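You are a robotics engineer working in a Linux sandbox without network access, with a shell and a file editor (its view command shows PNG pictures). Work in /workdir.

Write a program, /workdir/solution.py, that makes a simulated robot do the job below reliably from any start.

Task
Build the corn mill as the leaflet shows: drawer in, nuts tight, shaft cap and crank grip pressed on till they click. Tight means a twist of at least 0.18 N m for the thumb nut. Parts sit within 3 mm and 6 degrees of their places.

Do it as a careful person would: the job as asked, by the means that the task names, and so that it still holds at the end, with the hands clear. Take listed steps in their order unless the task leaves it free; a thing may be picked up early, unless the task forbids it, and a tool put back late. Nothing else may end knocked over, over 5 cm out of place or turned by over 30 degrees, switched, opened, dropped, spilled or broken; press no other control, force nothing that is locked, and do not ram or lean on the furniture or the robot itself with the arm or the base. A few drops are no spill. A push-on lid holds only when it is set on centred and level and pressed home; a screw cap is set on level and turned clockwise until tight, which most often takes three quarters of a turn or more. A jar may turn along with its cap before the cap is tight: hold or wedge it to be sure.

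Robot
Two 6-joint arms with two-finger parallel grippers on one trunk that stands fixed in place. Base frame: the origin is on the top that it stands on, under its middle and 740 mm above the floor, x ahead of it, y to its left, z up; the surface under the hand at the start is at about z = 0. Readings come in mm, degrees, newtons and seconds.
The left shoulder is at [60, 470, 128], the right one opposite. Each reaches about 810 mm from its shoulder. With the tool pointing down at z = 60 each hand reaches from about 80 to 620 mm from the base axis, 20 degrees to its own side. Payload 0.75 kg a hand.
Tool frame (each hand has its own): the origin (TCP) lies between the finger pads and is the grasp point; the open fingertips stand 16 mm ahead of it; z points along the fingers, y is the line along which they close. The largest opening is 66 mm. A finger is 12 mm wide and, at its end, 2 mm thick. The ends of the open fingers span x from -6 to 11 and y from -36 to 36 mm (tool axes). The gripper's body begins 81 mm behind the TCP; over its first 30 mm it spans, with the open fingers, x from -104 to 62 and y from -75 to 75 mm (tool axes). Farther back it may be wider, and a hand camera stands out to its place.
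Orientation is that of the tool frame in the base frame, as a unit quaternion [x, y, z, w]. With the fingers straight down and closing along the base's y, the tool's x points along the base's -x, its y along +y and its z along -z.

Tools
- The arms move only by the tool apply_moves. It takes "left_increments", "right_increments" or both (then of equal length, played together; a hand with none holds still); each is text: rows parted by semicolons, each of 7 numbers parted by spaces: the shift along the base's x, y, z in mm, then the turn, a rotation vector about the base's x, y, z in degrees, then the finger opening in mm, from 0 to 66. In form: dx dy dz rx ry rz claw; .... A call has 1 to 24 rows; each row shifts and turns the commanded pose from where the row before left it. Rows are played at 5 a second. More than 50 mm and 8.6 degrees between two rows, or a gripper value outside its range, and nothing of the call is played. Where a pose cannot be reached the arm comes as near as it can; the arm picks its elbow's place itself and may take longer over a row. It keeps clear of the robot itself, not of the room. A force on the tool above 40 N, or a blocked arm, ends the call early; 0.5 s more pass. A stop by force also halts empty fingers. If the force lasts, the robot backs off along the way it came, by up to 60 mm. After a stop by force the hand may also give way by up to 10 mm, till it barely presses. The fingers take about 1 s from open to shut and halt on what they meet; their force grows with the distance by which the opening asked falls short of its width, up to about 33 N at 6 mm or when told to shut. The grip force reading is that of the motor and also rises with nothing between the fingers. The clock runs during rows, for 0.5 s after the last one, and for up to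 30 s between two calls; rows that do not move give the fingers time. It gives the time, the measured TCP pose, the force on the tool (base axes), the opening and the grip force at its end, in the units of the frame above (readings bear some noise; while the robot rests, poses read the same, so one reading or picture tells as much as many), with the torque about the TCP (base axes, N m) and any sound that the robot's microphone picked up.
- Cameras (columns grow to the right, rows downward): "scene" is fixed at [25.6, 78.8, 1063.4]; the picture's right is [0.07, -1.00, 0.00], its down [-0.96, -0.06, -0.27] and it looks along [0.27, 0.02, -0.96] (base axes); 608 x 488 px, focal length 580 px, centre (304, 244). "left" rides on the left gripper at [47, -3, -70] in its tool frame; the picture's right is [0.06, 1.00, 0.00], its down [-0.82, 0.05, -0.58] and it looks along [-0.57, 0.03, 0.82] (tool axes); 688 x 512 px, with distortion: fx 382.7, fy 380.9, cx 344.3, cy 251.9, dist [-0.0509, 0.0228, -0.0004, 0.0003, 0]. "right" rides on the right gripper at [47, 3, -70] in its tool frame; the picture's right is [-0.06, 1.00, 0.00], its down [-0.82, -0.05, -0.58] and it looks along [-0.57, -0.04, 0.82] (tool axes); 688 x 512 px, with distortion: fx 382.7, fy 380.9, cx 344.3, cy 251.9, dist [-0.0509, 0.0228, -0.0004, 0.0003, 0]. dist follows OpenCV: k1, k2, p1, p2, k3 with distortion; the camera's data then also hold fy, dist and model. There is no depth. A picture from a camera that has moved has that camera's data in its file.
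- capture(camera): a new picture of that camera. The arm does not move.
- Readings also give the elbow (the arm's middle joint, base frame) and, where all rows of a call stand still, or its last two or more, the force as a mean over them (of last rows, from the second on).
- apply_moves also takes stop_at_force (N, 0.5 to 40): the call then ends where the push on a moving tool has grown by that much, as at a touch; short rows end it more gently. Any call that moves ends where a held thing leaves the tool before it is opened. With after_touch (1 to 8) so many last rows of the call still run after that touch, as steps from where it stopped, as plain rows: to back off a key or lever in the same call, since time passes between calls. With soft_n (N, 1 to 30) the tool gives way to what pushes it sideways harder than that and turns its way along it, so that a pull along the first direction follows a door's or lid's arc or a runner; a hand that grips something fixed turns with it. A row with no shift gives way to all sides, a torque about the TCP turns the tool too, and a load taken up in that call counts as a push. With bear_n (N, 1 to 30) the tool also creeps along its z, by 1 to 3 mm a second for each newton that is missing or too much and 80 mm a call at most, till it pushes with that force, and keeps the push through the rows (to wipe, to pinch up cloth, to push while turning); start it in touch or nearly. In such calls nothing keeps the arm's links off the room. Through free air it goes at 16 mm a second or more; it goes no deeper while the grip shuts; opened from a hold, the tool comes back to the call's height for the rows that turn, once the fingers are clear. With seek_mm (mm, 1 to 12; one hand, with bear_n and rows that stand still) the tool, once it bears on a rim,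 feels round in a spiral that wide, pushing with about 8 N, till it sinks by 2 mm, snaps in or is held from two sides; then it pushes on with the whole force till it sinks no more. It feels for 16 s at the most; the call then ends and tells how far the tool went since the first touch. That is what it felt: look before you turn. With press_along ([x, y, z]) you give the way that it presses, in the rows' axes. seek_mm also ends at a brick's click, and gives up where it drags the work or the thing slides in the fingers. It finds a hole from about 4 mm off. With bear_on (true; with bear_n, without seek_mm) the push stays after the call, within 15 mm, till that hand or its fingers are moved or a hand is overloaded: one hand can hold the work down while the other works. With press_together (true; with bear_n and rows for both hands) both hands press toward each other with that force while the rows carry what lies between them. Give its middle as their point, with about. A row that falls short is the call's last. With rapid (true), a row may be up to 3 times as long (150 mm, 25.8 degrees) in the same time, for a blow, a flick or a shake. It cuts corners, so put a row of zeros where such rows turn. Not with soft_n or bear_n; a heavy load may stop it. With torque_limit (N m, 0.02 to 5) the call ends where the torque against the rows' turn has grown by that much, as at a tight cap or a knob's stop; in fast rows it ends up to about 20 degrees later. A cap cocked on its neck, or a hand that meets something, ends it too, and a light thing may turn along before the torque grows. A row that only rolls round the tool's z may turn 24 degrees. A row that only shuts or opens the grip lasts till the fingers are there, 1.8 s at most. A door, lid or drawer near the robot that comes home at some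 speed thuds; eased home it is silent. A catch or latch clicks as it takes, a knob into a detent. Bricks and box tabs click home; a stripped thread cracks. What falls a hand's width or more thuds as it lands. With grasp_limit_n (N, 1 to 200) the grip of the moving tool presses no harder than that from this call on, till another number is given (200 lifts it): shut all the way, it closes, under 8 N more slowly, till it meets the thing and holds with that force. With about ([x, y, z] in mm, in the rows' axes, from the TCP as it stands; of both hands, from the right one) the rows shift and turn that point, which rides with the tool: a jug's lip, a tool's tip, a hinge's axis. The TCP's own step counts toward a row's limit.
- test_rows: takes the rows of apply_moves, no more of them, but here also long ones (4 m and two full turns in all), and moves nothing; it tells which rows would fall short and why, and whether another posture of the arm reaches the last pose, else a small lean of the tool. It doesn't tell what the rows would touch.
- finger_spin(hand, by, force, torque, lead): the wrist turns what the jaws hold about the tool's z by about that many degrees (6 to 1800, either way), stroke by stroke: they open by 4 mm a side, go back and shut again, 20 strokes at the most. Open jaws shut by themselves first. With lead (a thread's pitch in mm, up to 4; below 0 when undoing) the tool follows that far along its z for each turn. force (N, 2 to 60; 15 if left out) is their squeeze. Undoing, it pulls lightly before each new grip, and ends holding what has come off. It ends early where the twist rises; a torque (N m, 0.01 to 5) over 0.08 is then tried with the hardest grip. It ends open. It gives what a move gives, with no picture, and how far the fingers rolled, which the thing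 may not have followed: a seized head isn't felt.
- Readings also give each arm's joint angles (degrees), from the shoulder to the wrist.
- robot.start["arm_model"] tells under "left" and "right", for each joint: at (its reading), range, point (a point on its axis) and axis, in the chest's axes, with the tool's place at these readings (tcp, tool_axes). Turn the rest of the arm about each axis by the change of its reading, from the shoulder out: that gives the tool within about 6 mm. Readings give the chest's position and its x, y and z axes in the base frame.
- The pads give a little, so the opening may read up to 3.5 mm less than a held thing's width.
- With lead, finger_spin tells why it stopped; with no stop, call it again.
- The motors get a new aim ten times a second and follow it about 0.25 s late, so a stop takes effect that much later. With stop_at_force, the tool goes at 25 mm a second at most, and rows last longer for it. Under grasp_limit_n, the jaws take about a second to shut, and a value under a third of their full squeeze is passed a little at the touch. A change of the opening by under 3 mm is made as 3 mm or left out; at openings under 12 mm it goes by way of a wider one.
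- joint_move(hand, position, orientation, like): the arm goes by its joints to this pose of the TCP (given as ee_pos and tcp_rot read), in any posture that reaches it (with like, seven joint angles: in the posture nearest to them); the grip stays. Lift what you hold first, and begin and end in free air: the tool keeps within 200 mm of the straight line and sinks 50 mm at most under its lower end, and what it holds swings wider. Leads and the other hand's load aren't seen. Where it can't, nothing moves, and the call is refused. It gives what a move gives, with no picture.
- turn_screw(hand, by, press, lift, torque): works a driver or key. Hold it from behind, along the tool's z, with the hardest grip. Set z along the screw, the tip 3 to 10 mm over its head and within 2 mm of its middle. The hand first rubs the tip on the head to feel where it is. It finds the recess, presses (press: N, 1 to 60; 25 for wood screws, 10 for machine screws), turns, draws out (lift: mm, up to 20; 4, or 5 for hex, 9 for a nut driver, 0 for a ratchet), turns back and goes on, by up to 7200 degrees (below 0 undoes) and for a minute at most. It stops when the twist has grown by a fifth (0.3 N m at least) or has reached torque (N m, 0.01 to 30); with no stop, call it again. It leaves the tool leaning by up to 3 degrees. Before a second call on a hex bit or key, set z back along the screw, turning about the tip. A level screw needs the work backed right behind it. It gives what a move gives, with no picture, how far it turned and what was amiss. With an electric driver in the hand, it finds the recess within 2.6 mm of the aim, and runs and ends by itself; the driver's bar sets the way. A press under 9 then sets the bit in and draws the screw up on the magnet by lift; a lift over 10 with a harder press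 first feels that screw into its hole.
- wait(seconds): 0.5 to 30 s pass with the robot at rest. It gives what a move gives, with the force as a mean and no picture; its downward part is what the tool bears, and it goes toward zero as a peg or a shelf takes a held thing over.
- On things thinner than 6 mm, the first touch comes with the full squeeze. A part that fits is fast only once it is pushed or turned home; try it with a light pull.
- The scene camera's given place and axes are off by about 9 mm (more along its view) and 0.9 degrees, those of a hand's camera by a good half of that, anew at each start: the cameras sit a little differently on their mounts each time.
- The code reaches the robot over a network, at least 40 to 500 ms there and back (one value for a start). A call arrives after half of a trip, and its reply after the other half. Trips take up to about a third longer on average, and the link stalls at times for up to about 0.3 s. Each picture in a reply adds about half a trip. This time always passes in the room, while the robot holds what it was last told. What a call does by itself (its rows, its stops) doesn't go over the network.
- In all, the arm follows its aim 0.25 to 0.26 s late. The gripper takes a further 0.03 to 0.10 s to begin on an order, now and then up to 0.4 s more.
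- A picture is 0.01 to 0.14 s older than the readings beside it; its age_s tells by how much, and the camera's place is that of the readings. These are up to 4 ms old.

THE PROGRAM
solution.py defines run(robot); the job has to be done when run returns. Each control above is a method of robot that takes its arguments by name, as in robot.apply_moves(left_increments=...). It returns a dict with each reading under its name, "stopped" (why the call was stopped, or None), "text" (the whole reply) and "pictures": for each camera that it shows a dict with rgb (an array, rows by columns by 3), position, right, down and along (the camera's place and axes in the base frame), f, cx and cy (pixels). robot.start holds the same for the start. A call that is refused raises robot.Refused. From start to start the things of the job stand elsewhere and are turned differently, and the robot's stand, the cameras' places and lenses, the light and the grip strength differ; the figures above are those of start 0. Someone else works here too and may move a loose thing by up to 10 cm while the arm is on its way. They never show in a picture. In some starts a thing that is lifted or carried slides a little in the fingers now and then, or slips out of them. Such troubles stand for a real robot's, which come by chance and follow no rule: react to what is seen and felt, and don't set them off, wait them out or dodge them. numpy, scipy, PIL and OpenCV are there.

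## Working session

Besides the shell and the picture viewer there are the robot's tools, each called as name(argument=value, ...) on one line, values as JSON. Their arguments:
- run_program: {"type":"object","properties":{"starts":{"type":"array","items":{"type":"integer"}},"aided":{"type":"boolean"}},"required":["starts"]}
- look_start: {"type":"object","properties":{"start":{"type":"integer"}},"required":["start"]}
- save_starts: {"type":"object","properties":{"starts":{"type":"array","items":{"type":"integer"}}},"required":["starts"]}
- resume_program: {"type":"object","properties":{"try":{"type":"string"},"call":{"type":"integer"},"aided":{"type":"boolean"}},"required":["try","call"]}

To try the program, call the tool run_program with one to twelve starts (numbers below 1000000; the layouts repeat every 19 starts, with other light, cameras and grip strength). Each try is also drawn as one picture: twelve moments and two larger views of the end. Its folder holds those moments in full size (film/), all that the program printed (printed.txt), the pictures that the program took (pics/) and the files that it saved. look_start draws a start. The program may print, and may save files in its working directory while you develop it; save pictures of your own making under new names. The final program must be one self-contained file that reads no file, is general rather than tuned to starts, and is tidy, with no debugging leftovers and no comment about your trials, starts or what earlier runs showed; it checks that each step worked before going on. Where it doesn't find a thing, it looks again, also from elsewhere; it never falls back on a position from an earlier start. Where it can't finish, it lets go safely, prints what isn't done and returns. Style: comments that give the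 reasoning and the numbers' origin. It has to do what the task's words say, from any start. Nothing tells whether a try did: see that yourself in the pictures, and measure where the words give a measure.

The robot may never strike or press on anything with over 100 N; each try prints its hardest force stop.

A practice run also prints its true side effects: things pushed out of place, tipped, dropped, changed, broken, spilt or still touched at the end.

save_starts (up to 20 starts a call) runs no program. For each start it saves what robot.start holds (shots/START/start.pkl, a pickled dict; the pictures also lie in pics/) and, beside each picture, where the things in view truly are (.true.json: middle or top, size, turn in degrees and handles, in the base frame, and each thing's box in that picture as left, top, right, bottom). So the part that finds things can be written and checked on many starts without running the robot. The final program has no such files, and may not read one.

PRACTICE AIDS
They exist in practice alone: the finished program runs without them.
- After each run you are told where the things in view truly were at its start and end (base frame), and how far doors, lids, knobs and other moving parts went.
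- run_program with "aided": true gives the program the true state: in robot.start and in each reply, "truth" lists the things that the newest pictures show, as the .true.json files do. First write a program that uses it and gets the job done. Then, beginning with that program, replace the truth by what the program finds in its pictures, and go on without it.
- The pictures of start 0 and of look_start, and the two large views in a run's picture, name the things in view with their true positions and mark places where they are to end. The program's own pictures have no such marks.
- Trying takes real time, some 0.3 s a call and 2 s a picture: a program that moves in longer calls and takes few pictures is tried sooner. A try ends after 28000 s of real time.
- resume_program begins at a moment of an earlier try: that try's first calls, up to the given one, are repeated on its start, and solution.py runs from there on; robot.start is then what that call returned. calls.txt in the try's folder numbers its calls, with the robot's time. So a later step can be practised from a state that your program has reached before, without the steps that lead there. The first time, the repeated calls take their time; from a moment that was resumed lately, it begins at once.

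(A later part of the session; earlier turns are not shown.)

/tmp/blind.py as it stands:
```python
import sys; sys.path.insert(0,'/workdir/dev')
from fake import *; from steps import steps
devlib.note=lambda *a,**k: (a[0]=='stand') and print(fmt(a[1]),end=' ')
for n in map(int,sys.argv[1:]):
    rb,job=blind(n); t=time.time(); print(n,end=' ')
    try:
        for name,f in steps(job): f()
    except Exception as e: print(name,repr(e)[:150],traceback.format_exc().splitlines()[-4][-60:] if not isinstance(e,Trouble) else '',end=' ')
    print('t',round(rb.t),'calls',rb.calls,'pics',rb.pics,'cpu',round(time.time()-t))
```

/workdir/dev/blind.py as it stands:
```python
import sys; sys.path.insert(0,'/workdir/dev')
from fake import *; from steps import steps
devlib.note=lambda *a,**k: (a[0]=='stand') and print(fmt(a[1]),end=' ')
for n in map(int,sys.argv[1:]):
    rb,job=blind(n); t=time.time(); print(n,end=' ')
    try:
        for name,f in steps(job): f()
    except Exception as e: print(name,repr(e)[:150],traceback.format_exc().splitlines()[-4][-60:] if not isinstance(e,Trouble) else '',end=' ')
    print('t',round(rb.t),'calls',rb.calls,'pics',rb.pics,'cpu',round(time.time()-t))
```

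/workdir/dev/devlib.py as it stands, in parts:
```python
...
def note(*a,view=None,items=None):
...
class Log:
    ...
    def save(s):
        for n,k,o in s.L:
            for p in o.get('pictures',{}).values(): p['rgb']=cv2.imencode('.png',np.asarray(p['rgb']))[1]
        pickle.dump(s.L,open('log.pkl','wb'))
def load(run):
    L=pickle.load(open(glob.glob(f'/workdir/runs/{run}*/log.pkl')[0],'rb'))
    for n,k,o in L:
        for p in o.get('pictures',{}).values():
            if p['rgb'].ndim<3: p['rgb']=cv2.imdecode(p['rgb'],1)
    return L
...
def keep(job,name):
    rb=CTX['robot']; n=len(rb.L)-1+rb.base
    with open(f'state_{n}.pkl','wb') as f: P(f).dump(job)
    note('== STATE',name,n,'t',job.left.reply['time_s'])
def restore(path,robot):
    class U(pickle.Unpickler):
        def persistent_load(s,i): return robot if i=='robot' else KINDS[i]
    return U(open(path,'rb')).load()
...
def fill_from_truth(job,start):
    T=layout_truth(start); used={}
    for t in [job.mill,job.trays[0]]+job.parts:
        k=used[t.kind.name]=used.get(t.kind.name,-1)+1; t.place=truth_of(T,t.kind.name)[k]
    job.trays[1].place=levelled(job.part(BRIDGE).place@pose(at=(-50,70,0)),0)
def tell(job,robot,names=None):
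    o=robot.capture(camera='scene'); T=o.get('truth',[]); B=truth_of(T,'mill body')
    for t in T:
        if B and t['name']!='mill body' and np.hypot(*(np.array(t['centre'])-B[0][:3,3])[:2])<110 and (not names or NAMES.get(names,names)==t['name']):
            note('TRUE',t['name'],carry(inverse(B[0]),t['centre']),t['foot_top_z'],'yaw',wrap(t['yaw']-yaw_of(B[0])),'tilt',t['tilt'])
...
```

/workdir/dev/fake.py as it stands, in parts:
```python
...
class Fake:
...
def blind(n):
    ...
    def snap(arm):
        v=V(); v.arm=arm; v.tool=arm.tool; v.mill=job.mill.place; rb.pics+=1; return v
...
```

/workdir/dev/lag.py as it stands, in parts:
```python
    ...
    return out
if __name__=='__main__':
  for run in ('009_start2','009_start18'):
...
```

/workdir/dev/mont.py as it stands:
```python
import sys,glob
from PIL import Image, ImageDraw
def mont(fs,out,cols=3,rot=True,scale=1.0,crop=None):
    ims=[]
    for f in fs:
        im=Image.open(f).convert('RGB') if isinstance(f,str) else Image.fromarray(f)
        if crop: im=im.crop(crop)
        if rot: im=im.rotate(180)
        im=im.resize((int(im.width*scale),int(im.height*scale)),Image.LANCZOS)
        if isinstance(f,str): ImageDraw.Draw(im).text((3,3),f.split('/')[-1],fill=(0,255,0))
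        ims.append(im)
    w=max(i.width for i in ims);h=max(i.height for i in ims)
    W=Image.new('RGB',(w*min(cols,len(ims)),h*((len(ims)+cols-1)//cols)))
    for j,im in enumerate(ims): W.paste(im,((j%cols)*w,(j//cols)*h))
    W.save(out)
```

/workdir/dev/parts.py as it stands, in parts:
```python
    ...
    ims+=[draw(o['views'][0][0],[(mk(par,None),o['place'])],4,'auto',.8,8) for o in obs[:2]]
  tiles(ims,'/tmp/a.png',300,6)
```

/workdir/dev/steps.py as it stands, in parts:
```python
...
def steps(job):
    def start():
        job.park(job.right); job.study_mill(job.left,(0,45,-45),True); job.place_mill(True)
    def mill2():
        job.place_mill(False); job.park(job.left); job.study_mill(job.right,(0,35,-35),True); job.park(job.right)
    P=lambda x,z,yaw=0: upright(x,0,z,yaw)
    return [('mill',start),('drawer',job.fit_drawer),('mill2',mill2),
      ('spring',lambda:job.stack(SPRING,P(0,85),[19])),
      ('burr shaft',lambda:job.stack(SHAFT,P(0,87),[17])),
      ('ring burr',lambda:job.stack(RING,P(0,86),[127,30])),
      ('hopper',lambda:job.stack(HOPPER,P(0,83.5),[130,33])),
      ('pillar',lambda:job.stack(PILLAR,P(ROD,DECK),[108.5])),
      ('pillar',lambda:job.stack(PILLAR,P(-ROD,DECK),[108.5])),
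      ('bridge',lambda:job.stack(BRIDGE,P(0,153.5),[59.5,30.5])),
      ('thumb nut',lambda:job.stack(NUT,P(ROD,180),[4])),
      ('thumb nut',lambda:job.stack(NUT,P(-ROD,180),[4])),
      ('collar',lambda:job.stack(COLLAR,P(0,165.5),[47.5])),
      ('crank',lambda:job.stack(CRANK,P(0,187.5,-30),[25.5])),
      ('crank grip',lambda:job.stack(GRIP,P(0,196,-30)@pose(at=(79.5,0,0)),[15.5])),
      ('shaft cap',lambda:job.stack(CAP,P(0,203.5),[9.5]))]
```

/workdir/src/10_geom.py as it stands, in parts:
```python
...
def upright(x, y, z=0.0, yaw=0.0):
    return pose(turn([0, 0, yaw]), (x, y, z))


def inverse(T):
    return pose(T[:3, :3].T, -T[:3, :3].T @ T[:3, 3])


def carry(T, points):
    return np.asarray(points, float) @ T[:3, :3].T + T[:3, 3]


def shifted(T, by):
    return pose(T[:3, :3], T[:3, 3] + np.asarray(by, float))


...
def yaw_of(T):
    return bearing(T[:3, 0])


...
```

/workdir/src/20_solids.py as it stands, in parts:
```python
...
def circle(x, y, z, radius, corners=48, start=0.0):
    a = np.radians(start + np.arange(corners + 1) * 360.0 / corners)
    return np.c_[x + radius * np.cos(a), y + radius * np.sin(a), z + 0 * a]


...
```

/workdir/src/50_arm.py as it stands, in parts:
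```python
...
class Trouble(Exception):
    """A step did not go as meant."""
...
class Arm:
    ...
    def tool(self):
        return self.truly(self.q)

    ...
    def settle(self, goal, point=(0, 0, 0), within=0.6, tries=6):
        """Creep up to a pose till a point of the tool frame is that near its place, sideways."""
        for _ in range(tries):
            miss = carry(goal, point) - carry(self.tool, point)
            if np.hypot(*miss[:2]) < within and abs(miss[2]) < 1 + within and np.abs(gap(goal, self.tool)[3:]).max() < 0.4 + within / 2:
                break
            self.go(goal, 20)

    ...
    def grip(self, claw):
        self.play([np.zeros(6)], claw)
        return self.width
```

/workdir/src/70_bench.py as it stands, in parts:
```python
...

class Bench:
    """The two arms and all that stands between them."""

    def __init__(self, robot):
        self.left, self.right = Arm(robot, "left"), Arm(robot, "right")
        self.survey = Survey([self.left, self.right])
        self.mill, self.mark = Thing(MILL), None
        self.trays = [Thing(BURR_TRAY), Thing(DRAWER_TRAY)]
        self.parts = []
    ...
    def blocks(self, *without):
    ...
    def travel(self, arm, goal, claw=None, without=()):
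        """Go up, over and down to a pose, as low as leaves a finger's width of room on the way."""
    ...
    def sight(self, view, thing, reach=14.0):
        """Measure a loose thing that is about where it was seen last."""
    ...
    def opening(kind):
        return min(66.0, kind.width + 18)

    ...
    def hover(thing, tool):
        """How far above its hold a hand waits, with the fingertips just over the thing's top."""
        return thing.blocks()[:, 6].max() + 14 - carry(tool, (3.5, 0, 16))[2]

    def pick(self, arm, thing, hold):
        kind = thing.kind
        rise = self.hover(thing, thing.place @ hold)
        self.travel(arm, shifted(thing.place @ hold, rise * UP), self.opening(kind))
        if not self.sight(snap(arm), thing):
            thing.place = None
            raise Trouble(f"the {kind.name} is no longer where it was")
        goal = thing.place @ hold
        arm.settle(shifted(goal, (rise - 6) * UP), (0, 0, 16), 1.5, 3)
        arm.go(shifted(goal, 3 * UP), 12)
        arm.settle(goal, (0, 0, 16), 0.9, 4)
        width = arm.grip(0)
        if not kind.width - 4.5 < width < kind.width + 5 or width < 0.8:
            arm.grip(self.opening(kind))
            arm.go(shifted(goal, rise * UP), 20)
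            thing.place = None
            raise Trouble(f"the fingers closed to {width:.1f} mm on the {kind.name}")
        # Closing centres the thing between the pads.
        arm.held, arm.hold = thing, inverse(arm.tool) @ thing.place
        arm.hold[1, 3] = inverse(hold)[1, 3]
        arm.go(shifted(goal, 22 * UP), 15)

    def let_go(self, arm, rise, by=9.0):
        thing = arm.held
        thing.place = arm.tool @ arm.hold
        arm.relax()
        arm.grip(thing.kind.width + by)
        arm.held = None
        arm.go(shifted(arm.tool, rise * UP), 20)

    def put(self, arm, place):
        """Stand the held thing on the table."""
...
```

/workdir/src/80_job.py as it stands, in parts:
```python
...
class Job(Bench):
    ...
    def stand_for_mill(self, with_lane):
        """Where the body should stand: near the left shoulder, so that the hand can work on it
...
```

```bash
cd /workdir; cat > dev/devsol.py <<'E'
import sys; sys.path.insert(0,'/workdir/dev')
from devlib import *
from steps import steps
def run_dev(robot,first=0,last=99,state=None):
    base=int(state.split('_')[-1][:-4]) if state else 0
    rb=Log(robot,base)
    try:
        if state: job=restore(state,rb)
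        else:
            job=Job(rb); fill_from_truth(job,rb.start)
        for k,(name,f) in enumerate(steps(job)):
            if first<=k<=last:
                note('## STEP',k,name); f(); tell(job,rb,name if name not in('mill','mill2') else None); keep(job,f'{k} {name}')
    except Exception:
        s=traceback.format_exc(); note('EXC',s.splitlines()[-1]); open('exc.txt','w').write(s); print(s[-500:])
    rb.save()
E
cat > solution.py <<'E'
import sys; sys.path.insert(0,'/workdir/dev')
from devsol import *
def run(robot): run_dev(robot,0,3)
E
(python3 dev/blind.py 0 1 3 5 6 7 8 9 10 11 12 13 14 15 16 17 18 > /tmp/blind.txt 2>&1 &)
```

```text
(no output)
```

run_program(starts=[2], aided=true)

```text
start 2: the program ran to its end; ended at 191 s after 136 calls; force stops 0; side effects: none; picture: runs/012_start2/film.png
truly, at the start (base frame, mm): mill body middle [351.0, 132.0, 92.0], turned -78.0 degrees; meal drawer middle [427.0, 425.0, 29.0], turned -91.0 degrees; burr spring middle [260.0, -130.0, 11.0], turned -90.0 degrees; burr shaft middle [470.0, -130.0, 67.0], turned -90.0 degrees; ring burr middle [470.0, -192.0, 24.0], turned -90.0 degrees; hopper middle [252.0, 459.0, 36.0], turned 158.0 degrees; brass pillar middle [345.0, -65.0, 43.0], turned -90.0 degrees; brass pillar middle [405.0, -65.0, 43.0], turned -90.0 degrees; mill bridge middle [415.0, 315.0, 10.0], turned -91.0 degrees; shaft collar middle [470.0, -65.0, 15.0], turned -90.0 degrees; crank middle [363.0, -196.0, 16.0], turned -90.0 degrees; thumb nut middle [325.0, -130.0, 12.0], turned -90.0 degrees; thumb nut middle [390.0, -130.0, 12.0], turned -90.0 degrees; crank grip middle [270.0, -65.0, 23.0], turned -90.0 degrees; shaft cap middle [271.0, 328.0, 13.0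], turned -91.0 degrees; mill burr tray middle [370.0, -130.0, 10.0], turned -90.0 degrees
truly, at the end (base frame, mm): mill body middle [259.0, 168.0, 92.0], turned -74.0 degrees; meal drawer middle [239.0, 163.0, 38.0], turned -74.0 degrees; burr spring middle [256.0, 168.0, 83.0], turned -43.0 degrees; burr shaft middle [470.0, -130.0, 67.0], turned -90.0 degrees; ring burr middle [470.0, -192.0, 24.0], turned -90.0 degrees; hopper middle [252.0, 459.0, 36.0], turned 158.0 degrees; brass pillar middle [345.0, -65.0, 43.0], turned -90.0 degrees; brass pillar middle [405.0, -65.0, 43.0], turned -90.0 degrees; mill bridge middle [415.0, 315.0, 10.0], turned -91.0 degrees; shaft collar middle [470.0, -65.0, 15.0], turned -90.0 degrees; crank middle [363.0, -196.0, 16.0], turned -90.0 degrees; thumb nut middle [325.0, -130.0, 12.0], turned -90.0 degrees; thumb nut middle [390.0, -130.0, 12.0], turned -90.0 degrees; crank grip middle [270.0, -65.0, 23.0], turned -90.0 degrees; shaft cap middle [271.0, 328.0, 13.0], turned -91.0 degrees; dishcloth middle [322.0, -471.0, 18.0], its own corners [[313.0, -383.0, 3.0], [255.0, -506.0, 1.0], [365.0, -566.0, 1.0], [408.0, -357.0, 1.0]], 29% lying open
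```

```bash
cd /workdir; cat runs/012_start2/notes.txt; cat /tmp/blind.txt
```

```text
0 ## STEP 0 mill
3 mill 0.95 321 [18.5 10.4 -0.3 2.3 -2.8 2.0]
5 mill 0.93 314 [-3.5 -0.1 -0.6 -0.3 0.1 -0.1]
7 mill 0.96 315 [-0.3 0.7 -0.0 -0.0 -0.0 -0.0]
7 stand [250.0 160.0] [338.7 123.0 0.0]
9 mill 0.82 121 [0.3 0.0 0.3 -0.2 -0.1 0.0]
15 pull None 96.38 [-5.4 -1.5 5.0] [18.5 -17.8 -9.9] 7.60
16 pull None 79.78 [-10.1 -5.2 4.7] [18.9 -14.4 -10.9] 7.60
17 pull None 60.52 [-13.7 -8.4 4.3] [19.2 -13.1 -10.9] 7.60
18 pull None 40.09 [-15.3 -9.8 4.1] [17.6 -13.0 -10.6] 7.60
19 pull None 17.70 [-14.6 -10.0 3.6] [15.7 -12.1 -11.2] 7.60
26 mill 0.95 321 [-1.6 -0.1 0.2 0.0 0.1 3.8]
26 stand [247.9 159.9] [247.9 159.9 0.0]
27 == STATE 0 mill 27 t 41.40
27 ## STEP 1 drawer
29 sight drawer 0.51 92 [-0.7 -9.2 0.5 0.3 0.5 -0.8]
38 held drawer 0.70 107 4.20 [0.5 -0.3 0.2 0.8 0.7 0.0]
42 mill 0.00 0 [0.0 0.0 0.0 0.0 0.0 0.0]
42 held drawer 0.65 100 4.20 [-0.0 -0.1 -0.4 -0.1 0.1 0.3]
48 drawer 126 [-0.9 0.6 -1.1 0.3 0.2 -0.3] [-0.1 4.6 -0.4]
52 drawer 120 [0.6 0.3 -0.4 0.1 0.1 -0.0] [-0.1 -0.6 1.8]
53 drawer 114 [-1.1 0.1 0.2 0.1 -0.0 -0.2] [-0.7 -7.9 -5.9]
54 drawer 106 [0.2 -0.3 0.4 -0.1 -0.0 0.1] [-0.4 -11.0 -3.4]
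55 drawer 90 [-0.4 -0.5 0.7 0.0 0.2 0.1] [1.1 -9.9 -2.8]
56 drawer 70 [0.8 -0.3 0.9 0.0 0.0 0.0] [0.9 -9.5 -3.6]
57 drawer 50 [0.4 0.8 0.8 -0.2 -0.1 -0.1] [1.3 -9.4 -3.2]
58 drawer 34 [-2.3 0.9 -1.8 0.4 0.1 -0.3] [-2.4 8.0 0.3]
64 push -125 [-2.6 -0.6 2.6 -0.2 0.2 -0.3] [1.0 -10.2 -3.4]
65 push -110 [-3.9 0.9 0.4 0.0 0.2 -0.2] [-2.3 -1.3 4.4]
66 push -100 [-4.1 0.9 -0.1 0.1 0.3 -0.3] [-2.7 5.0 2.9]
67 push -94 [-6.5 -0.1 0.1 0.0 0.3 -0.7] [-3.9 4.2 2.7]
68 push -90 [-10.2 -1.2 0.1 -0.0 0.5 -1.2] [-7.4 4.8 3.0]
70 TRUE meal drawer [-0.7 -17.6 38.0] [13.0, 62.0] yaw 0.00 tilt 0
70 == STATE 1 drawer 70 t 103.50
70 ## STEP 2 mill2
70 stand [247.9 159.9] [247.9 159.9 0.0]
74 mill 0.94 373 [1.9 3.1 -0.3 -1.0 -0.4 5.9]
76 mill 0.92 286 [-0.1 0.9 1.4 0.6 -0.2 -0.1]
78 TRUE meal drawer [-0.7 -17.6 38.0] [13.0, 62.0] yaw 0.00 tilt 0
78 == STATE 2 mill2 78 t 107.90
78 ## STEP 3 spring
81 sight spring 0.51 34 [0.5 -1.7 -0.3 0.0 0.0 0.0]
92 held spring 0.77 41 15.10 [-3.0 -0.2 4.9 -0.3 -3.2 -0.0]
104 sight spring 0.53 34 [0.4 -2.6 -0.0 -0.0 0.0 -0.0]
117 mill 0.74 109 [-0.2 -0.0 -0.1 -0.1 -0.0 -0.1]
117 held spring 0.75 41 15.10 [-0.2 0.1 0.3 -0.0 -0.8 0.0]
121 over [-0.4 -0.3 -1.2 -0.1 0.1 0.1]
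124 gate 19 -2.14 [-0.4 -0.3 13.9 -0.0 0.1 -0.1] [2.0 -2.4 4.0]
130 seat -3.43 [0.4 0.1 -3.4 -0.0 -0.0 0.0] [1.7 -0.9 4.3]
131 held spring 0.75 40 15.10 [-2.5 0.5 0.9 -0.3 -8.2 0.1]
131 seated at [1.8 2.1 -4.4 4.4 -7.1 -0.2]
136 TRUE burr spring [-0.8 0.1 83.0] [76.0, 90.0] yaw 31.00 tilt 0
136 == STATE 3 spring 136 t 190.10
0 mill Trouble('there is no free place for the mill')  t 13 calls 4 pics 3 cpu 1
1 mill Trouble('there is no free place for the mill')  t 13 calls 4 pics 3 cpu 1
3 [240.0 160.0] [240.0 160.0] [240.0 160.0] hopper Trouble('the left hand has no free way to [224. 196. 284.]')  t 336 calls 199 pics 30 cpu 9
5 [190.0 70.0] [190.0 70.0] [190.0 70.0] thumb nut Trouble('the left hand has no free way to [120. -94.  46.]')  t 598 calls 355 pics 54 cpu 15
6 [250.0 160.0] [250.0 160.0] [250.0 160.0] t 928 calls 553 pics 83 cpu 24
7 [150.0 60.0] [130.0 90.0] [130.0 90.0] [130.0 90.0] t 930 calls 561 pics 87 cpu 21
8 [140.0 120.0] [144.1 117.3] [144.1 117.3] hopper Trouble('the left hand has no free way to [139. 157. 284.]')  t 328 calls 194 pics 30 cpu 8
9 [150.0 120.0] [150.0 119.9] [150.0 119.9] hopper Trouble('the left hand has no free way to [141. 159. 284.]')  t 327 calls 196 pics 30 cpu 8
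10 [160.0 70.0] [160.0 70.0] [160.0 70.0] t 928 calls 552 pics 86 cpu 21
11 [210.0 140.0] [210.1 140.0] [210.1 140.0] t 978 calls 577 pics 85 cpu 27
12 mill Trouble('there is no free place for the mill')  t 13 calls 4 pics 3 cpu 1
13 [240.0 160.0] [240.0 160.1] [240.0 160.1] hopper Trouble('the left hand has no free way to [226. 197. 284.]')  t 337 calls 200 pics 30 cpu 9
14 [130.0 140.0] [130.0 140.0] drawer Trouble('the left hand has no free way to [135.  -6.  46.]')  t 96 calls 51 pics 8 cpu 2
15 [110.0 180.0] [112.5 179.8] drawer Trouble('the left hand has no free way to [158.  40.  46.]')  t 90 calls 48 pics 8 cpu 2
16 [230.0 150.0] [229.9 150.0] [229.9 150.0] t 958 calls 572 pics 85 cpu 25
17 [280.0 70.0] [280.0 69.9] [280.0 69.9] t 945 calls 558 pics 86 cpu 23
18 mill Trouble('there is no free place for the mill')  t 13 calls 4 pics 3 cpu 1
```

View /workdir/runs/012_start2/film.png

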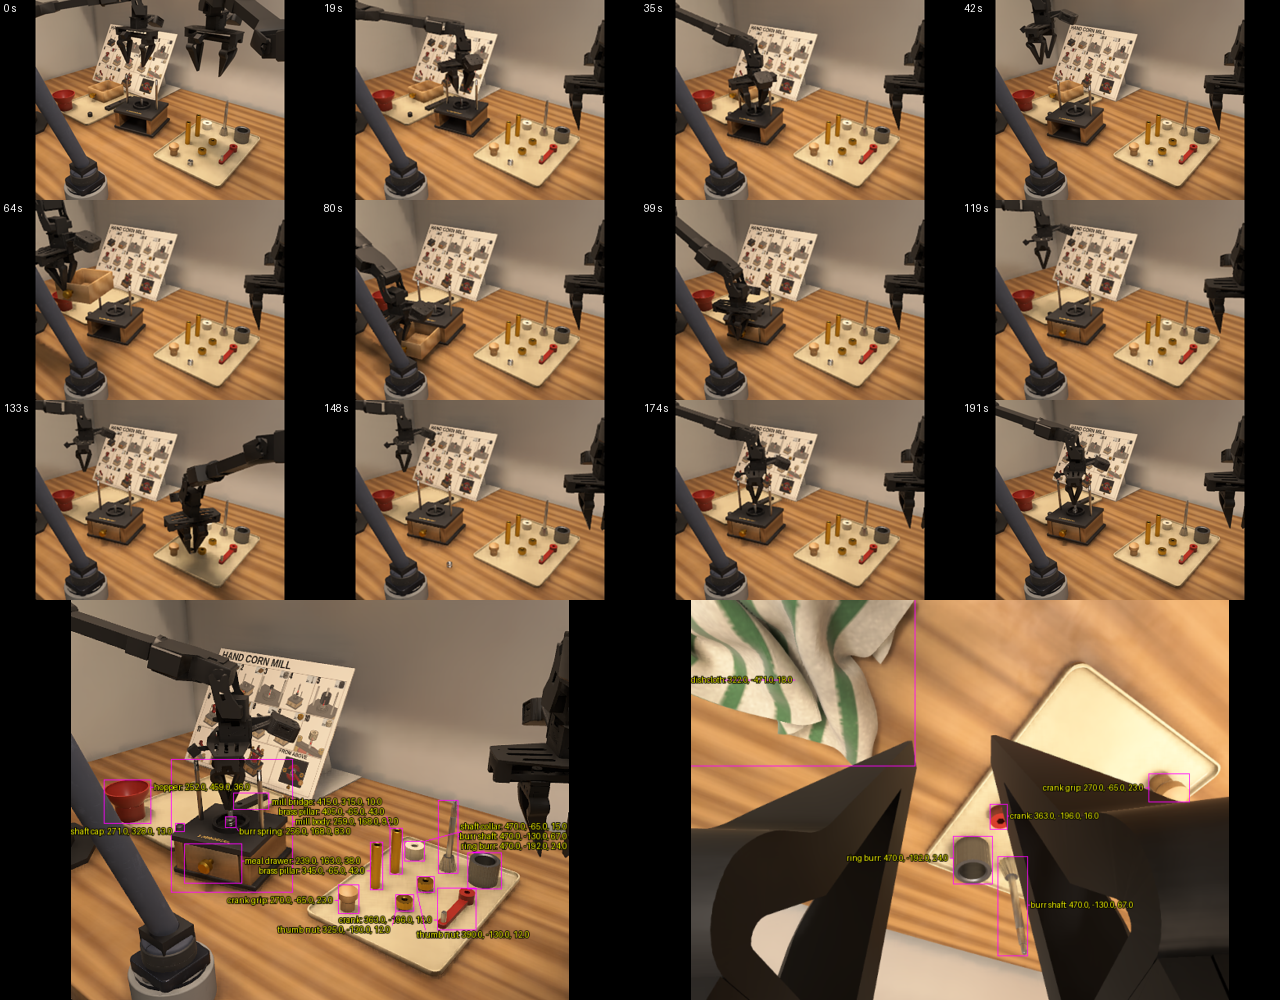

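```bash
cd /workdir; cat > dev/dbg.py <<'E'
import sys,glob,cv2,numpy as np
# dbg.py run pat1 pat2 ... : montage of debug overlays, cropped round the green dots unless F=1
import os
run=glob.glob(f'/workdir/runs/{sys.argv[1]}*')[0]; fs=[]
for p in sys.argv[2:]: fs+=sorted(glob.glob(f'{run}/dbg/*{p}*'))
size=int(os.environ.get('S',400)); cols=int(os.environ.get('C',3)); pad=int(os.environ.get('P',60)); out=[]
for f in fs:
    im=cv2.imread(f); g=(im[...,1].astype(int)-np.maximum(im[...,0],im[...,2])>110)
    if g.any() and not os.environ.get('F'):
        y,x=np.nonzero(g); im=im[max(y.min()-pad,0):y.max()+pad,max(x.min()-pad,0):x.max()+pad]
    im=im[::-1,::-1]; s=size/max(im.shape[:2]); im=cv2.resize(im,None,fx=s,fy=s,interpolation=cv2.INTER_AREA if s<1 else cv2.INTER_CUBIC)
    cv2.putText(im,os.path.basename(f)[:-4],(2,12),0,.4,(0,255,255),1); out.append(im)
h=max(i.shape[0] for i in out); W=np.zeros((h*((len(out)+cols-1)//cols),size*min(cols,len(out)),3),'uint8')
for k,i in enumerate(out): W[k//cols*h:k//cols*h+i.shape[0],k%cols*size:k%cols*size+i.shape[1]]=i
cv2.imwrite('/tmp/a.png',W); print(len(out),W.shape)
E
python3 dev/dbg.py 012 sight held_spring 0038 0117_
```

```text
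9 (1200, 1200, 3)
```

View /tmp/a.png

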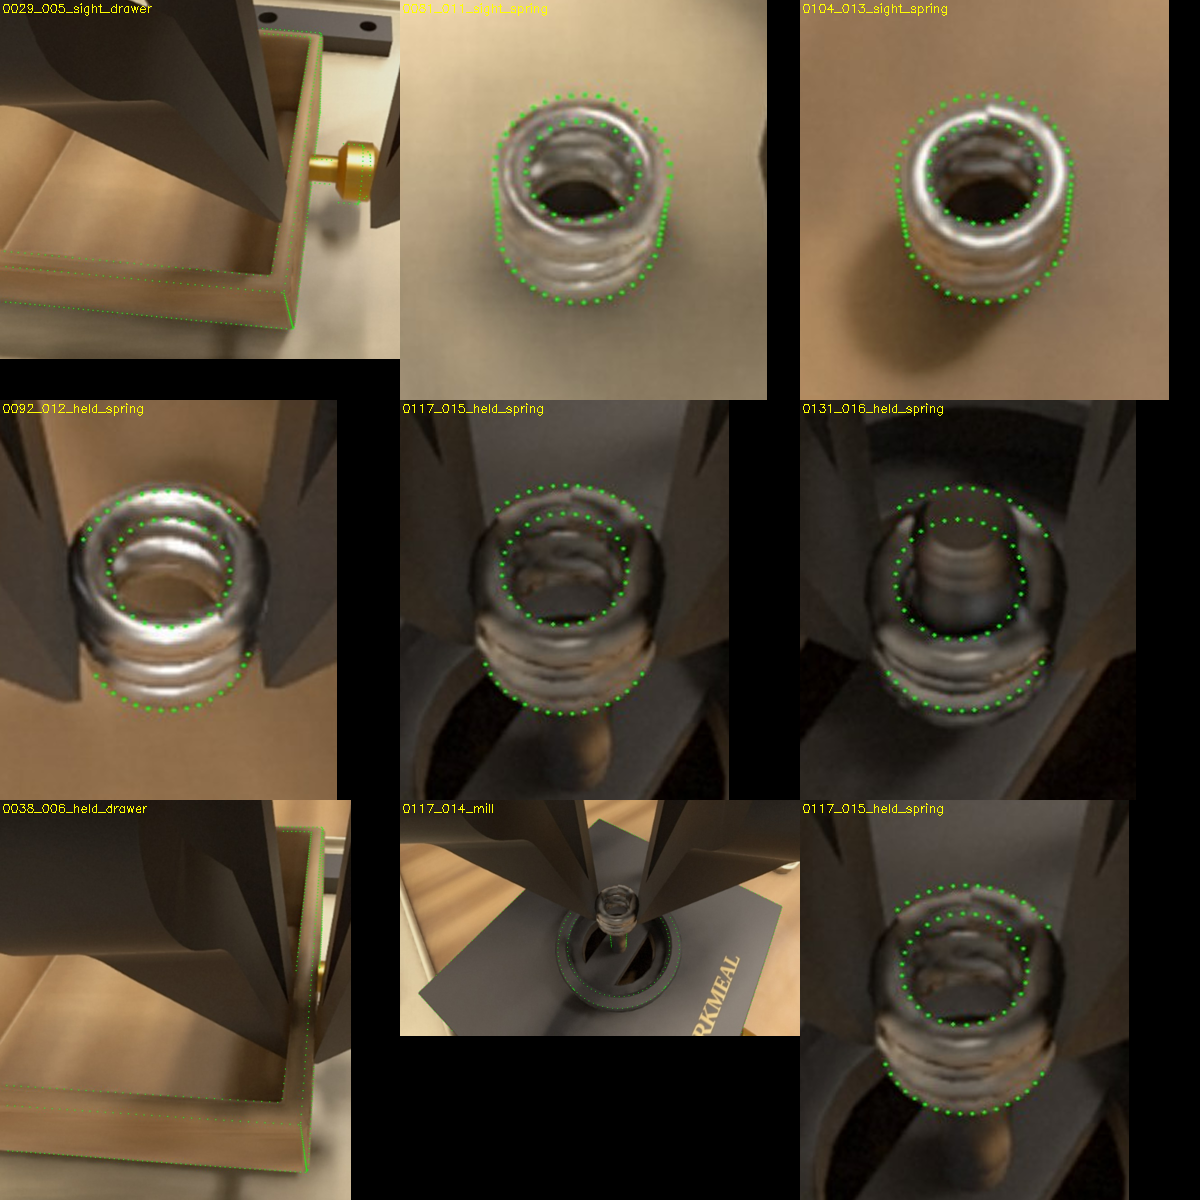

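```bash
cd /workdir; cat > solution.py <<'E'
import sys; sys.path.insert(0,'/workdir/dev')
from devsol import *
def run(robot): run_dev(robot,4,9,'/workdir/runs/012_start2/state_136.pkl')
E
tail -3 runs/012_start2/calls.txt
```

```text
134 190.1 s apply_moves
135 190.3 s capture
136 190.4 s capture
```

resume_program(try="012_start2", call=136, aided=true)

```text
start 2: the program ran to its end; ended at 366 s after 131 calls; force stops 0; side effects: none; picture: runs/013_start2/film.png
truly, at the start (base frame, mm): mill body middle [351.0, 132.0, 92.0], turned -78.0 degrees; meal drawer middle [427.0, 425.0, 29.0], turned -91.0 degrees; burr spring middle [260.0, -130.0, 11.0], turned -90.0 degrees; burr shaft middle [470.0, -130.0, 67.0], turned -90.0 degrees; ring burr middle [470.0, -192.0, 24.0], turned -90.0 degrees; hopper middle [252.0, 459.0, 36.0], turned 158.0 degrees; brass pillar middle [345.0, -65.0, 43.0], turned -90.0 degrees; brass pillar middle [405.0, -65.0, 43.0], turned -90.0 degrees; mill bridge middle [415.0, 315.0, 10.0], turned -91.0 degrees; shaft collar middle [470.0, -65.0, 15.0], turned -90.0 degrees; crank middle [363.0, -196.0, 16.0], turned -90.0 degrees; thumb nut middle [325.0, -130.0, 12.0], turned -90.0 degrees; thumb nut middle [390.0, -130.0, 12.0], turned -90.0 degrees; crank grip middle [270.0, -65.0, 23.0], turned -90.0 degrees; shaft cap middle [271.0, 328.0, 13.0], turned -91.0 degrees; mill burr tray middle [370.0, -130.0, 10.0], turned -90.0 degrees
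truly, at the end (base frame, mm): mill body middle [259.0, 168.0, 92.0], turned -74.0 degrees; meal drawer middle [239.0, 163.0, 38.0], turned -74.0 degrees; burr shaft middle [256.0, 167.0, 153.0], turned -28.0 degrees; ring burr middle [256.0, 168.0, 96.0], turned -71.0 degrees; hopper middle [249.0, 465.0, 39.0], turned 100.0 degrees; brass pillar middle [345.0, -65.0, 43.0], turned -90.0 degrees; brass pillar middle [405.0, -65.0, 43.0], turned -90.0 degrees; mill bridge middle [415.0, 315.0, 10.0], turned -91.0 degrees; shaft collar middle [470.0, -65.0, 15.0], turned -90.0 degrees; crank middle [363.0, -196.0, 16.0], turned -90.0 degrees; thumb nut middle [325.0, -130.0, 12.0], turned -90.0 degrees; thumb nut middle [390.0, -130.0, 12.0], turned -90.0 degrees; crank grip middle [270.0, -65.0, 23.0], turned -90.0 degrees; shaft cap middle [270.0, 328.0, 13.0], turned -91.0 degrees; mill drawer tray middle [366.0, 386.0, 6.0], turned -91.0 degrees; dishcloth middle [322.0, -471.0, 18.0], its own corners [[313.0, -383.0, 3.0], [255.0, -506.0, 1.0], [365.0, -566.0, 1.0], [408.0, -357.0, 1.0]], 29% lying open
                   ~^^
  File "/workdir/dev/steps.py", line 12, in <lambda>
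    ('hopper',lambda:job.stack(HOPPER,P(0,83.5),[130,33])),
                     ~~~~~~~~~^^^^^^^^^^^^^^^^^^^^^^^^^^^
  File "/workdir/src/80_job.py", line 193, in stack
    self.pick(arm, thing, hold)
    ~~~~~~~~~^^^^^^^^^^^^^^^^^^
  File "/workdir/src/70_bench.py", line 227, in pick
    raise Trouble(f"the fingers closed to {width:.1f} mm on the {kind.name}")
devlib.Trouble: the fingers closed to 0.0 mm on the hopper
```

```bash
cd /workdir; cat runs/013_start2/notes.txt; S=300 C=4 python3 dev/dbg.py 013 shaft ring hopper
```

```text
136 ## STEP 4 burr shaft
141 sight burr shaft 0.67 79 [-0.7 -0.5 0.2 -0.0 0.1 -0.0]
154 held burr shaft 0.80 90 8.10 [0.4 -0.4 -0.9 0.2 0.3 0.0]
165 sight burr shaft 0.75 81 [0.5 -0.8 0.0 -0.0 -0.0 -0.0]
174 mill 0.89 100 [-0.2 0.2 0.2 -0.0 0.0 -0.0]
174 held burr shaft 0.79 90 7.30 [0.4 0.3 -0.4 -0.2 0.2 0.0]
175 over [0.0 -0.2 0.1 -0.1 -0.2 0.1]
178 gate 17 -3.26 [0.1 0.0 10.7 0.4 0.1 -0.0] [1.5 -2.2 4.2]
182 seat 3.32 [0.3 -0.4 3.3 -0.6 -0.4 -0.1] [0.5 -3.5 15.6]
183 held burr shaft 0.79 91 7.30 [2.2 -0.2 -0.5 0.1 1.0 -0.0]
183 seated at [-0.5 -0.2 3.9 -0.2 0.3 -0.1]
188 TRUE burr shaft [0.4 0.8 153.0] [90.0, 216.0] yaw 45.00 tilt 0
188 == STATE 4 burr shaft 188 t 260.60
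188 ## STEP 5 ring burr
193 sight ring burr 0.71 136 [-0.2 -0.2 -0.6 0.1 -0.1 -4.9]
205 held ring burr 0.68 124 47.30 [-0.4 0.2 0.3 0.2 -1.5 0.0]
216 sight ring burr 0.59 104 [0.8 -0.6 -0.5 -0.1 -0.0 3.3]
227 mill 0.97 86 [-0.1 0.1 0.0 -0.0 0.0 -0.1]
227 held ring burr 0.81 149 47.60 [-1.1 -0.1 0.1 -0.1 -2.5 -0.0]
231 over [-0.2 0.0 -0.1 0.1 0.1 -0.0]
235 gate 127 -5.38 [0.5 -0.1 118.6 -0.1 -0.0 0.2] [-0.4 1.6 -1.0]
236 mill 0.96 80 [-0.1 -0.1 -0.1 -0.0 0.0 0.0]
236 held ring burr 0.78 144 47.60 [-0.1 -0.1 0.0 0.1 -0.1 0.0]
243 over [0.3 -1.7 0.1 -0.3 -0.1 0.1]
247 gate 30 -3.69 [-0.2 0.4 23.3 -0.0 0.0 0.0] [-0.4 -0.7 1.6]
250 seat 7.99 [1.7 -1.7 8.0 -0.5 -0.4 -0.1] [2.5 -2.4 12.7]
251 held ring burr 0.70 128 47.60 [-0.0 -0.0 0.0 0.1 -0.0 0.0]
251 seated at [2.6 1.4 7.8 0.2 -0.6 -0.1]
256 TRUE ring burr [-0.8 0.1 96.0] [76.0, 116.0] yaw 3.00 tilt 0
256 == STATE 5 ring burr 256 t 350.40
256 ## STEP 6 hopper
260 sight hopper 0.55 121 [-2.2 -0.3 0.8 -0.0 0.1 -0.1]
267 EXC devlib.Trouble: the fingers closed to 0.0 mm on the hopper
12 (900, 1200, 3)
```

View /tmp/a.png

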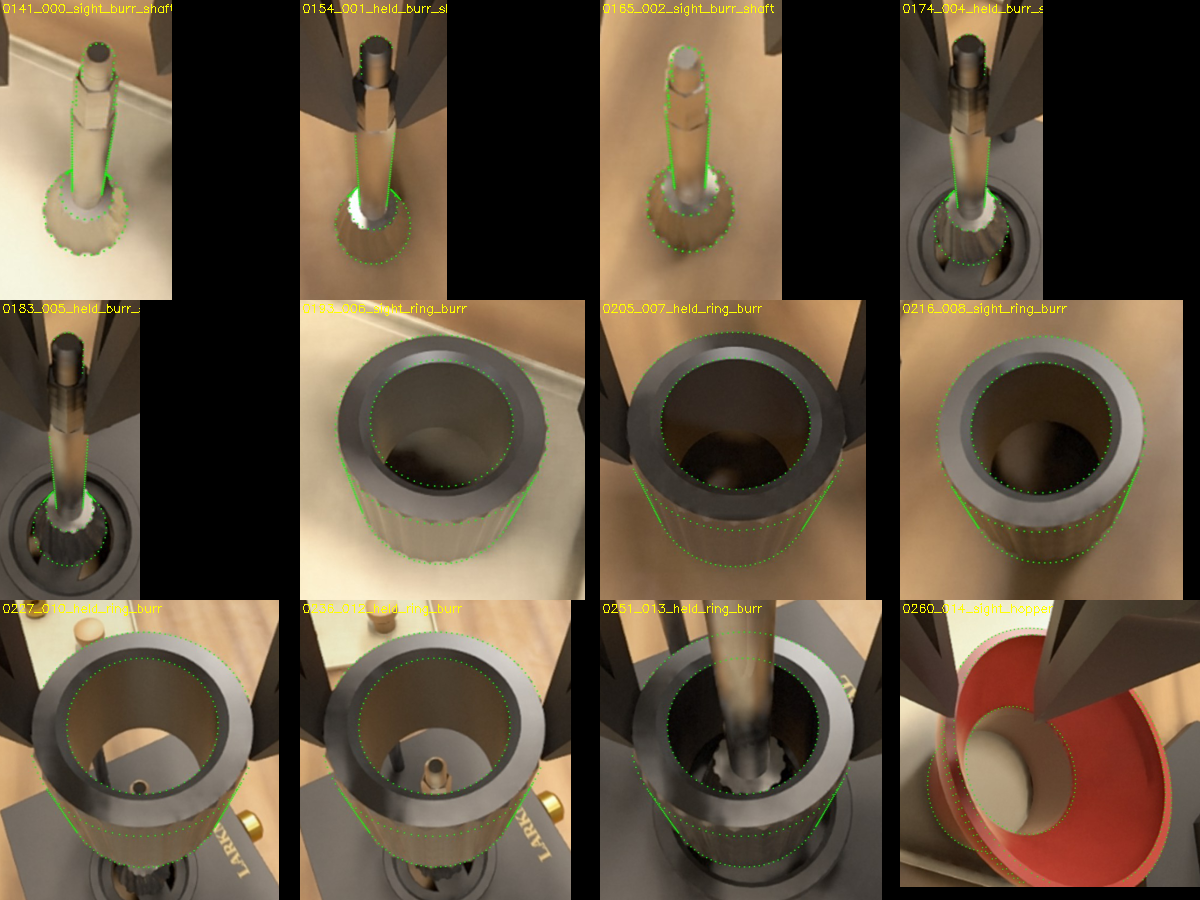

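```bash
cd /workdir; cat > dev/map.py <<'E'
import sys; sys.path.insert(0,'/workdir/dev')
from fake import *
def drawmap(job,label='',extra=(),S=.42):
    im=np.full((int(700*S),int(1100*S),3),255,'uint8')
    def px(p): return np.rint(np.c_[(620-p[:,1])*S,(620-p[:,0])*S]).astype(np.int32)
    def blk(b,col):
        x,y,yaw,a,c,r,top=b
        pts=np.vstack([circle(u*a,v*c,0,r,16,t)[:5] for u,v,t in((1,1,0),(-1,1,90),(-1,-1,180),(1,-1,270))])
        cv2.polylines(im,[px(carry(upright(x,y,0,yaw),pts))],True,col,1,cv2.LINE_AA)
    for b in job.blocks(): blk(b,(0,0,0))
    cv2.polylines(im,[px(carry(job.mill.place,[(-51,-65,0),(-51,-215,0),(51,-215,0),(51,-65,0)]))],False,(0,0,255))
    for r in (400,560): cv2.polylines(im,[px(circle(60,470,0,r))],True,(0,180,0))
    for T in extra:
        for b in job.mill.blocks(T): blk(b,(255,0,0))
        cv2.polylines(im,[px(carry(T,[(-51,-65,0),(-51,-215,0),(51,-215,0),(51,-65,0)]))],False,(255,0,255))
    cv2.putText(im,label,(4,14),0,.5,(255,0,0)); return im
if __name__=='__main__':
    ims=[]
    for n in range(19):
        rb,job=blind(n)
        try: ex=[job.stand_for_mill(True)]
        except Trouble: ex=[]
        ims.append(drawmap(job,f'{n} yaw {yaw_of(job.mill.place):.0f}',ex,.33))
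    mont(ims,'/tmp/a.png',4,False)
E
sed -n 1,200p /dev/null; python3 - <<'E'
import json,glob
for s in range(19):
    T={}
    for f in glob.glob(f'/workdir/shots/{s}/pics/*.true.json'):
        for t in json.load(open(f))['things']: T.setdefault(t['name'],t)
    g=lambda n:(tuple(int(v) for v in T[n]['centre'][:2])+(int(T[n]['yaw']),)) if n in T else None
    print(s,'body',g('mill body'),'tray',g('mill drawer tray'),'bridge',g('mill bridge'),'hop',g('hopper'),T['hopper']['foot_top_z'][0],'rt',g('mill burr tray'))
E
python3 dev/map.py
```

```text
0 body (337, 115, 178) tray None bridge (370, 270, -90) hop (230, 366, 150) 4.0 rt (329, -157, -85)
1 body (378, 32, 14) tray None bridge (420, 220, -90) hop (157, 315, -140) 0.0 rt (372, -233, -90)
2 body (351, 132, -78) tray None bridge (415, 315, -91) hop (252, 459, 158) 4.0 rt (370, -130, -90)
3 body (364, 113, -31) tray None bridge (420, 320, -90) hop (253, 457, 120) 4.0 rt (370, -130, -90)
4 body (433, -9, 102) tray None bridge (420, 220, -90) hop (154, 320, 138) 0.0 rt (376, -232, -88)
5 body (394, 107, -167) tray None bridge (420, 320, -90) hop (235, 539, 150) 0.0 rt (370, -130, -90)
6 body (317, 130, -77) tray None bridge (370, 320, -90) hop (235, 435, -90) 4.0 rt (320, -130, -90)
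7 body (336, 54, -145) tray None bridge (417, 223, -87) hop (248, 328, -53) 4.0 rt (370, -226, -90)
8 body (307, 10, -123) tray None bridge (420, 220, -90) hop (144, 311, -148) 0.0 rt (368, -234, -93)
9 body (355, 48, -132) tray None bridge (370, 270, -90) hop (141, 321, -29) 0.0 rt (320, -180, -90)
10 body (349, -7, 83) tray None bridge (366, 222, -87) hop (216, 327, 146) 4.0 rt (320, -230, -90)
11 body (376, 150, -122) tray None bridge (420, 320, -90) hop (267, 528, -26) 0.0 rt (370, -130, -90)
12 body (368, 143, 175) tray None bridge (420, 320, -90) hop (285, 435, -90) 4.0 rt (375, -138, -86)
13 body (402, 126, -34) tray None bridge (420, 320, -90) hop (269, 438, 12) 4.0 rt (368, -138, -92)
14 body (435, 102, 2) tray None bridge (420, 320, -90) hop (263, 455, 50) 4.0 rt (369, -120, -91)
15 body (351, 164, 18) tray None bridge (420, 320, -90) hop (256, 432, -64) 4.0 rt (375, -134, -88)
16 body (356, 119, 108) tray None bridge (416, 332, -90) hop (281, 447, -90) 4.0 rt (375, -127, -87)
17 body (358, -14, -98) tray None bridge (370, 220, -90) hop (232, 366, -105) 4.0 rt (322, -246, -90)
18 body (337, 127, -178) tray None bridge (417, 312, -88) hop (253, 448, 73) 4.0 rt (370, -130, -90)
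```

View /tmp/a.png

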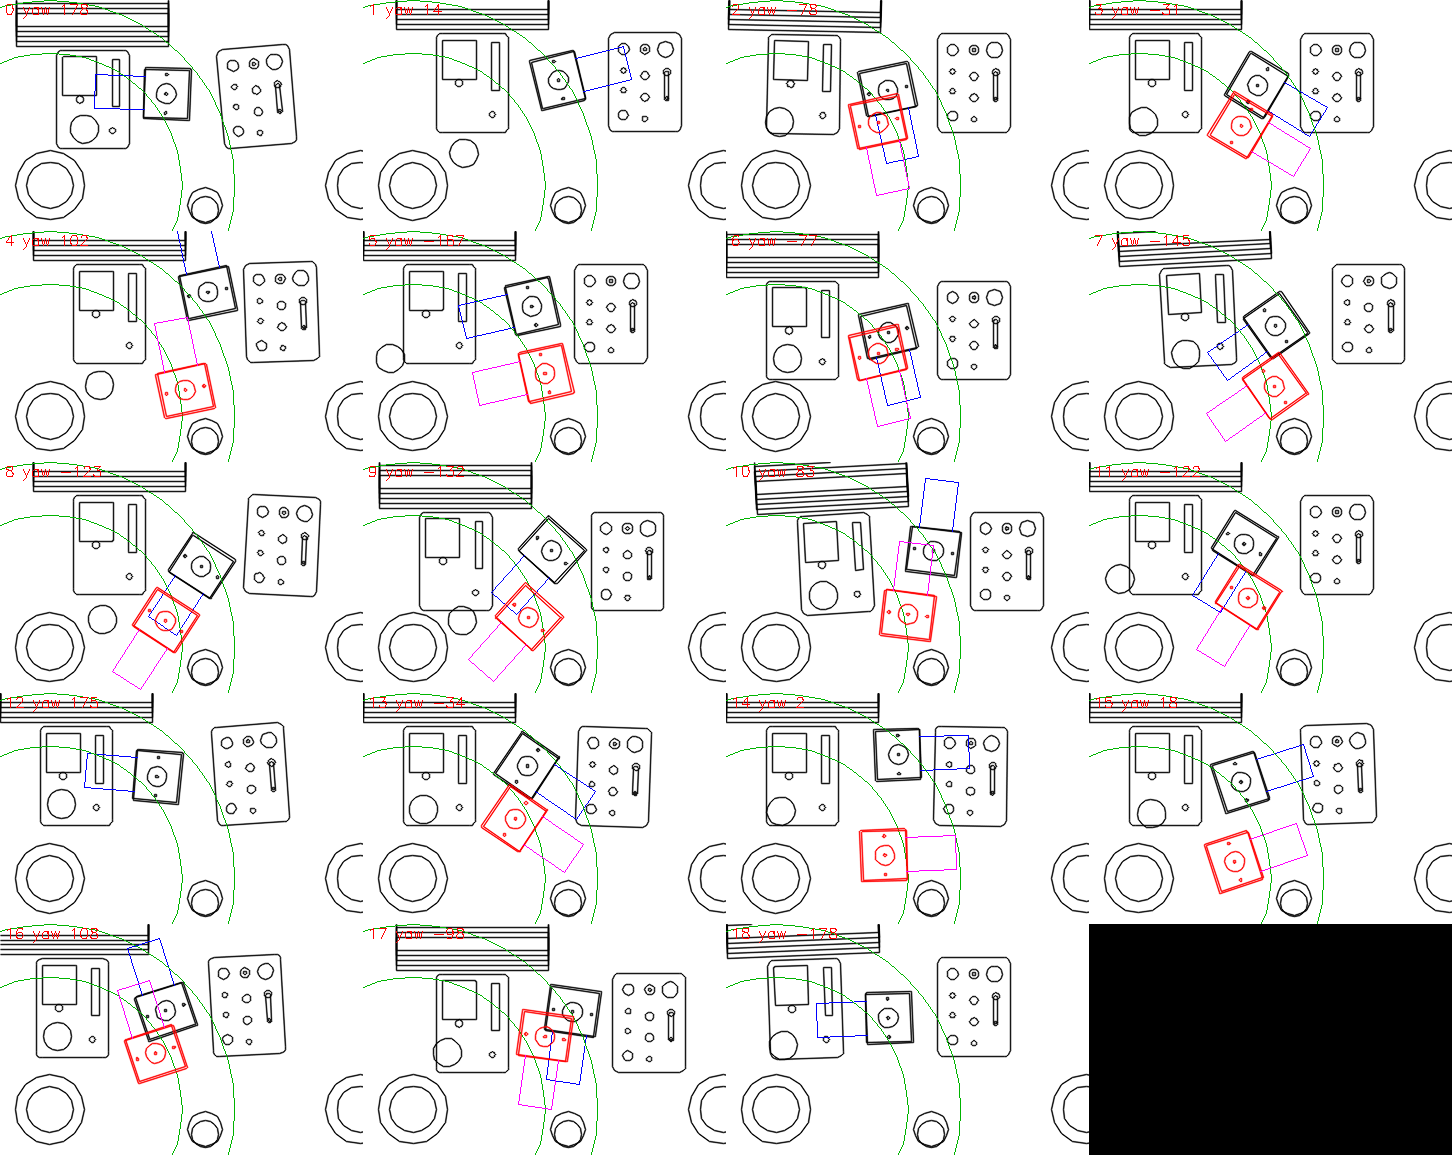

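```bash
cd /workdir; python3 - <<'E'
import re
s=open('src/70_bench.py').read()
old=s[s.index("    def pick(self, arm, thing, hold):"):s.index("    def let_go")]
new='''    def pick(self, arm, thing, hold):
        kind = thing.kind
        rise = self.hover(thing, thing.place @ hold)
        self.travel(arm, drawn_back(thing.place @ hold, rise), self.opening(kind))
        if not self.sight(snap(arm), thing):
            thing.place = None
            raise Trouble(f"the {kind.name} is no longer where it was")
        goal = thing.place @ hold
        arm.settle(drawn_back(goal, rise - 6), (0, 0, 16), 1.5, 3)
        arm.go(drawn_back(goal, 3), 12)
        arm.settle(goal, (0, 0, 16), 0.9, 4)
        width = arm.grip(0)
        if not kind.width - 4.5 < width < kind.width + 5 or width < 0.8:
            arm.grip(self.opening(kind))
            arm.go(drawn_back(goal, rise), 20)
            thing.place = None
            raise Trouble(f"the fingers closed to {width:.1f} mm on the {kind.name}")
        # Closing centres the thing between the pads.
        arm.held, arm.hold = thing, inverse(arm.tool) @ thing.place
        arm.hold[1, 3] = inverse(hold)[1, 3]
        arm.go(shifted(goal, 22 * UP), 15)

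'''
s=s.replace(old,new)
s=s.replace("arm.go(shifted(arm.tool, rise * UP), 20)\n\n    def put","arm.go(drawn_back(arm.tool, rise), 20)\n\n    def put")
s=s.replace('''class Bench:''','''def drawn_back(tool, rise):
    """A pose `rise` higher, to which the fingers slide along their pads."""
    along = UP - tool[:3, 1] * tool[2, 1]
    return shifted(tool, along * rise / along[2])


class Bench:''')
open('src/70_bench.py','w').write(s)
E
sed -i 's/job.stack(SHAFT,P(0,87),\[17\])/job.stack(SHAFT,P(0,90),[14])/; s/job.stack(RING,P(0,86),\[127,30\])/job.stack(RING,P(0,99),[117,18])/; s/job.stack(HOPPER,P(0,83.5),\[130,33\])/job.stack(HOPPER,P(0,83.5),[132.5,32.5])/; s/P(0,153.5),\[59.5,30.5\]/P(0,153.5),[62.5,30.5]/' dev/steps.py
cat > solution.py <<'E'
import sys; sys.path.insert(0,'/workdir/dev')
from devsol import *
def run(robot): run_dev(robot,6,9,'/workdir/runs/013_start2/state_256.pkl')
E
tail -2 runs/013_start2/calls.txt; head -2 runs/013_start2/calls.txt
```

```text
266 364.6 s apply_moves
267 366.1 s apply_moves
1 2.4 s apply_moves
2 5.3 s apply_moves
```

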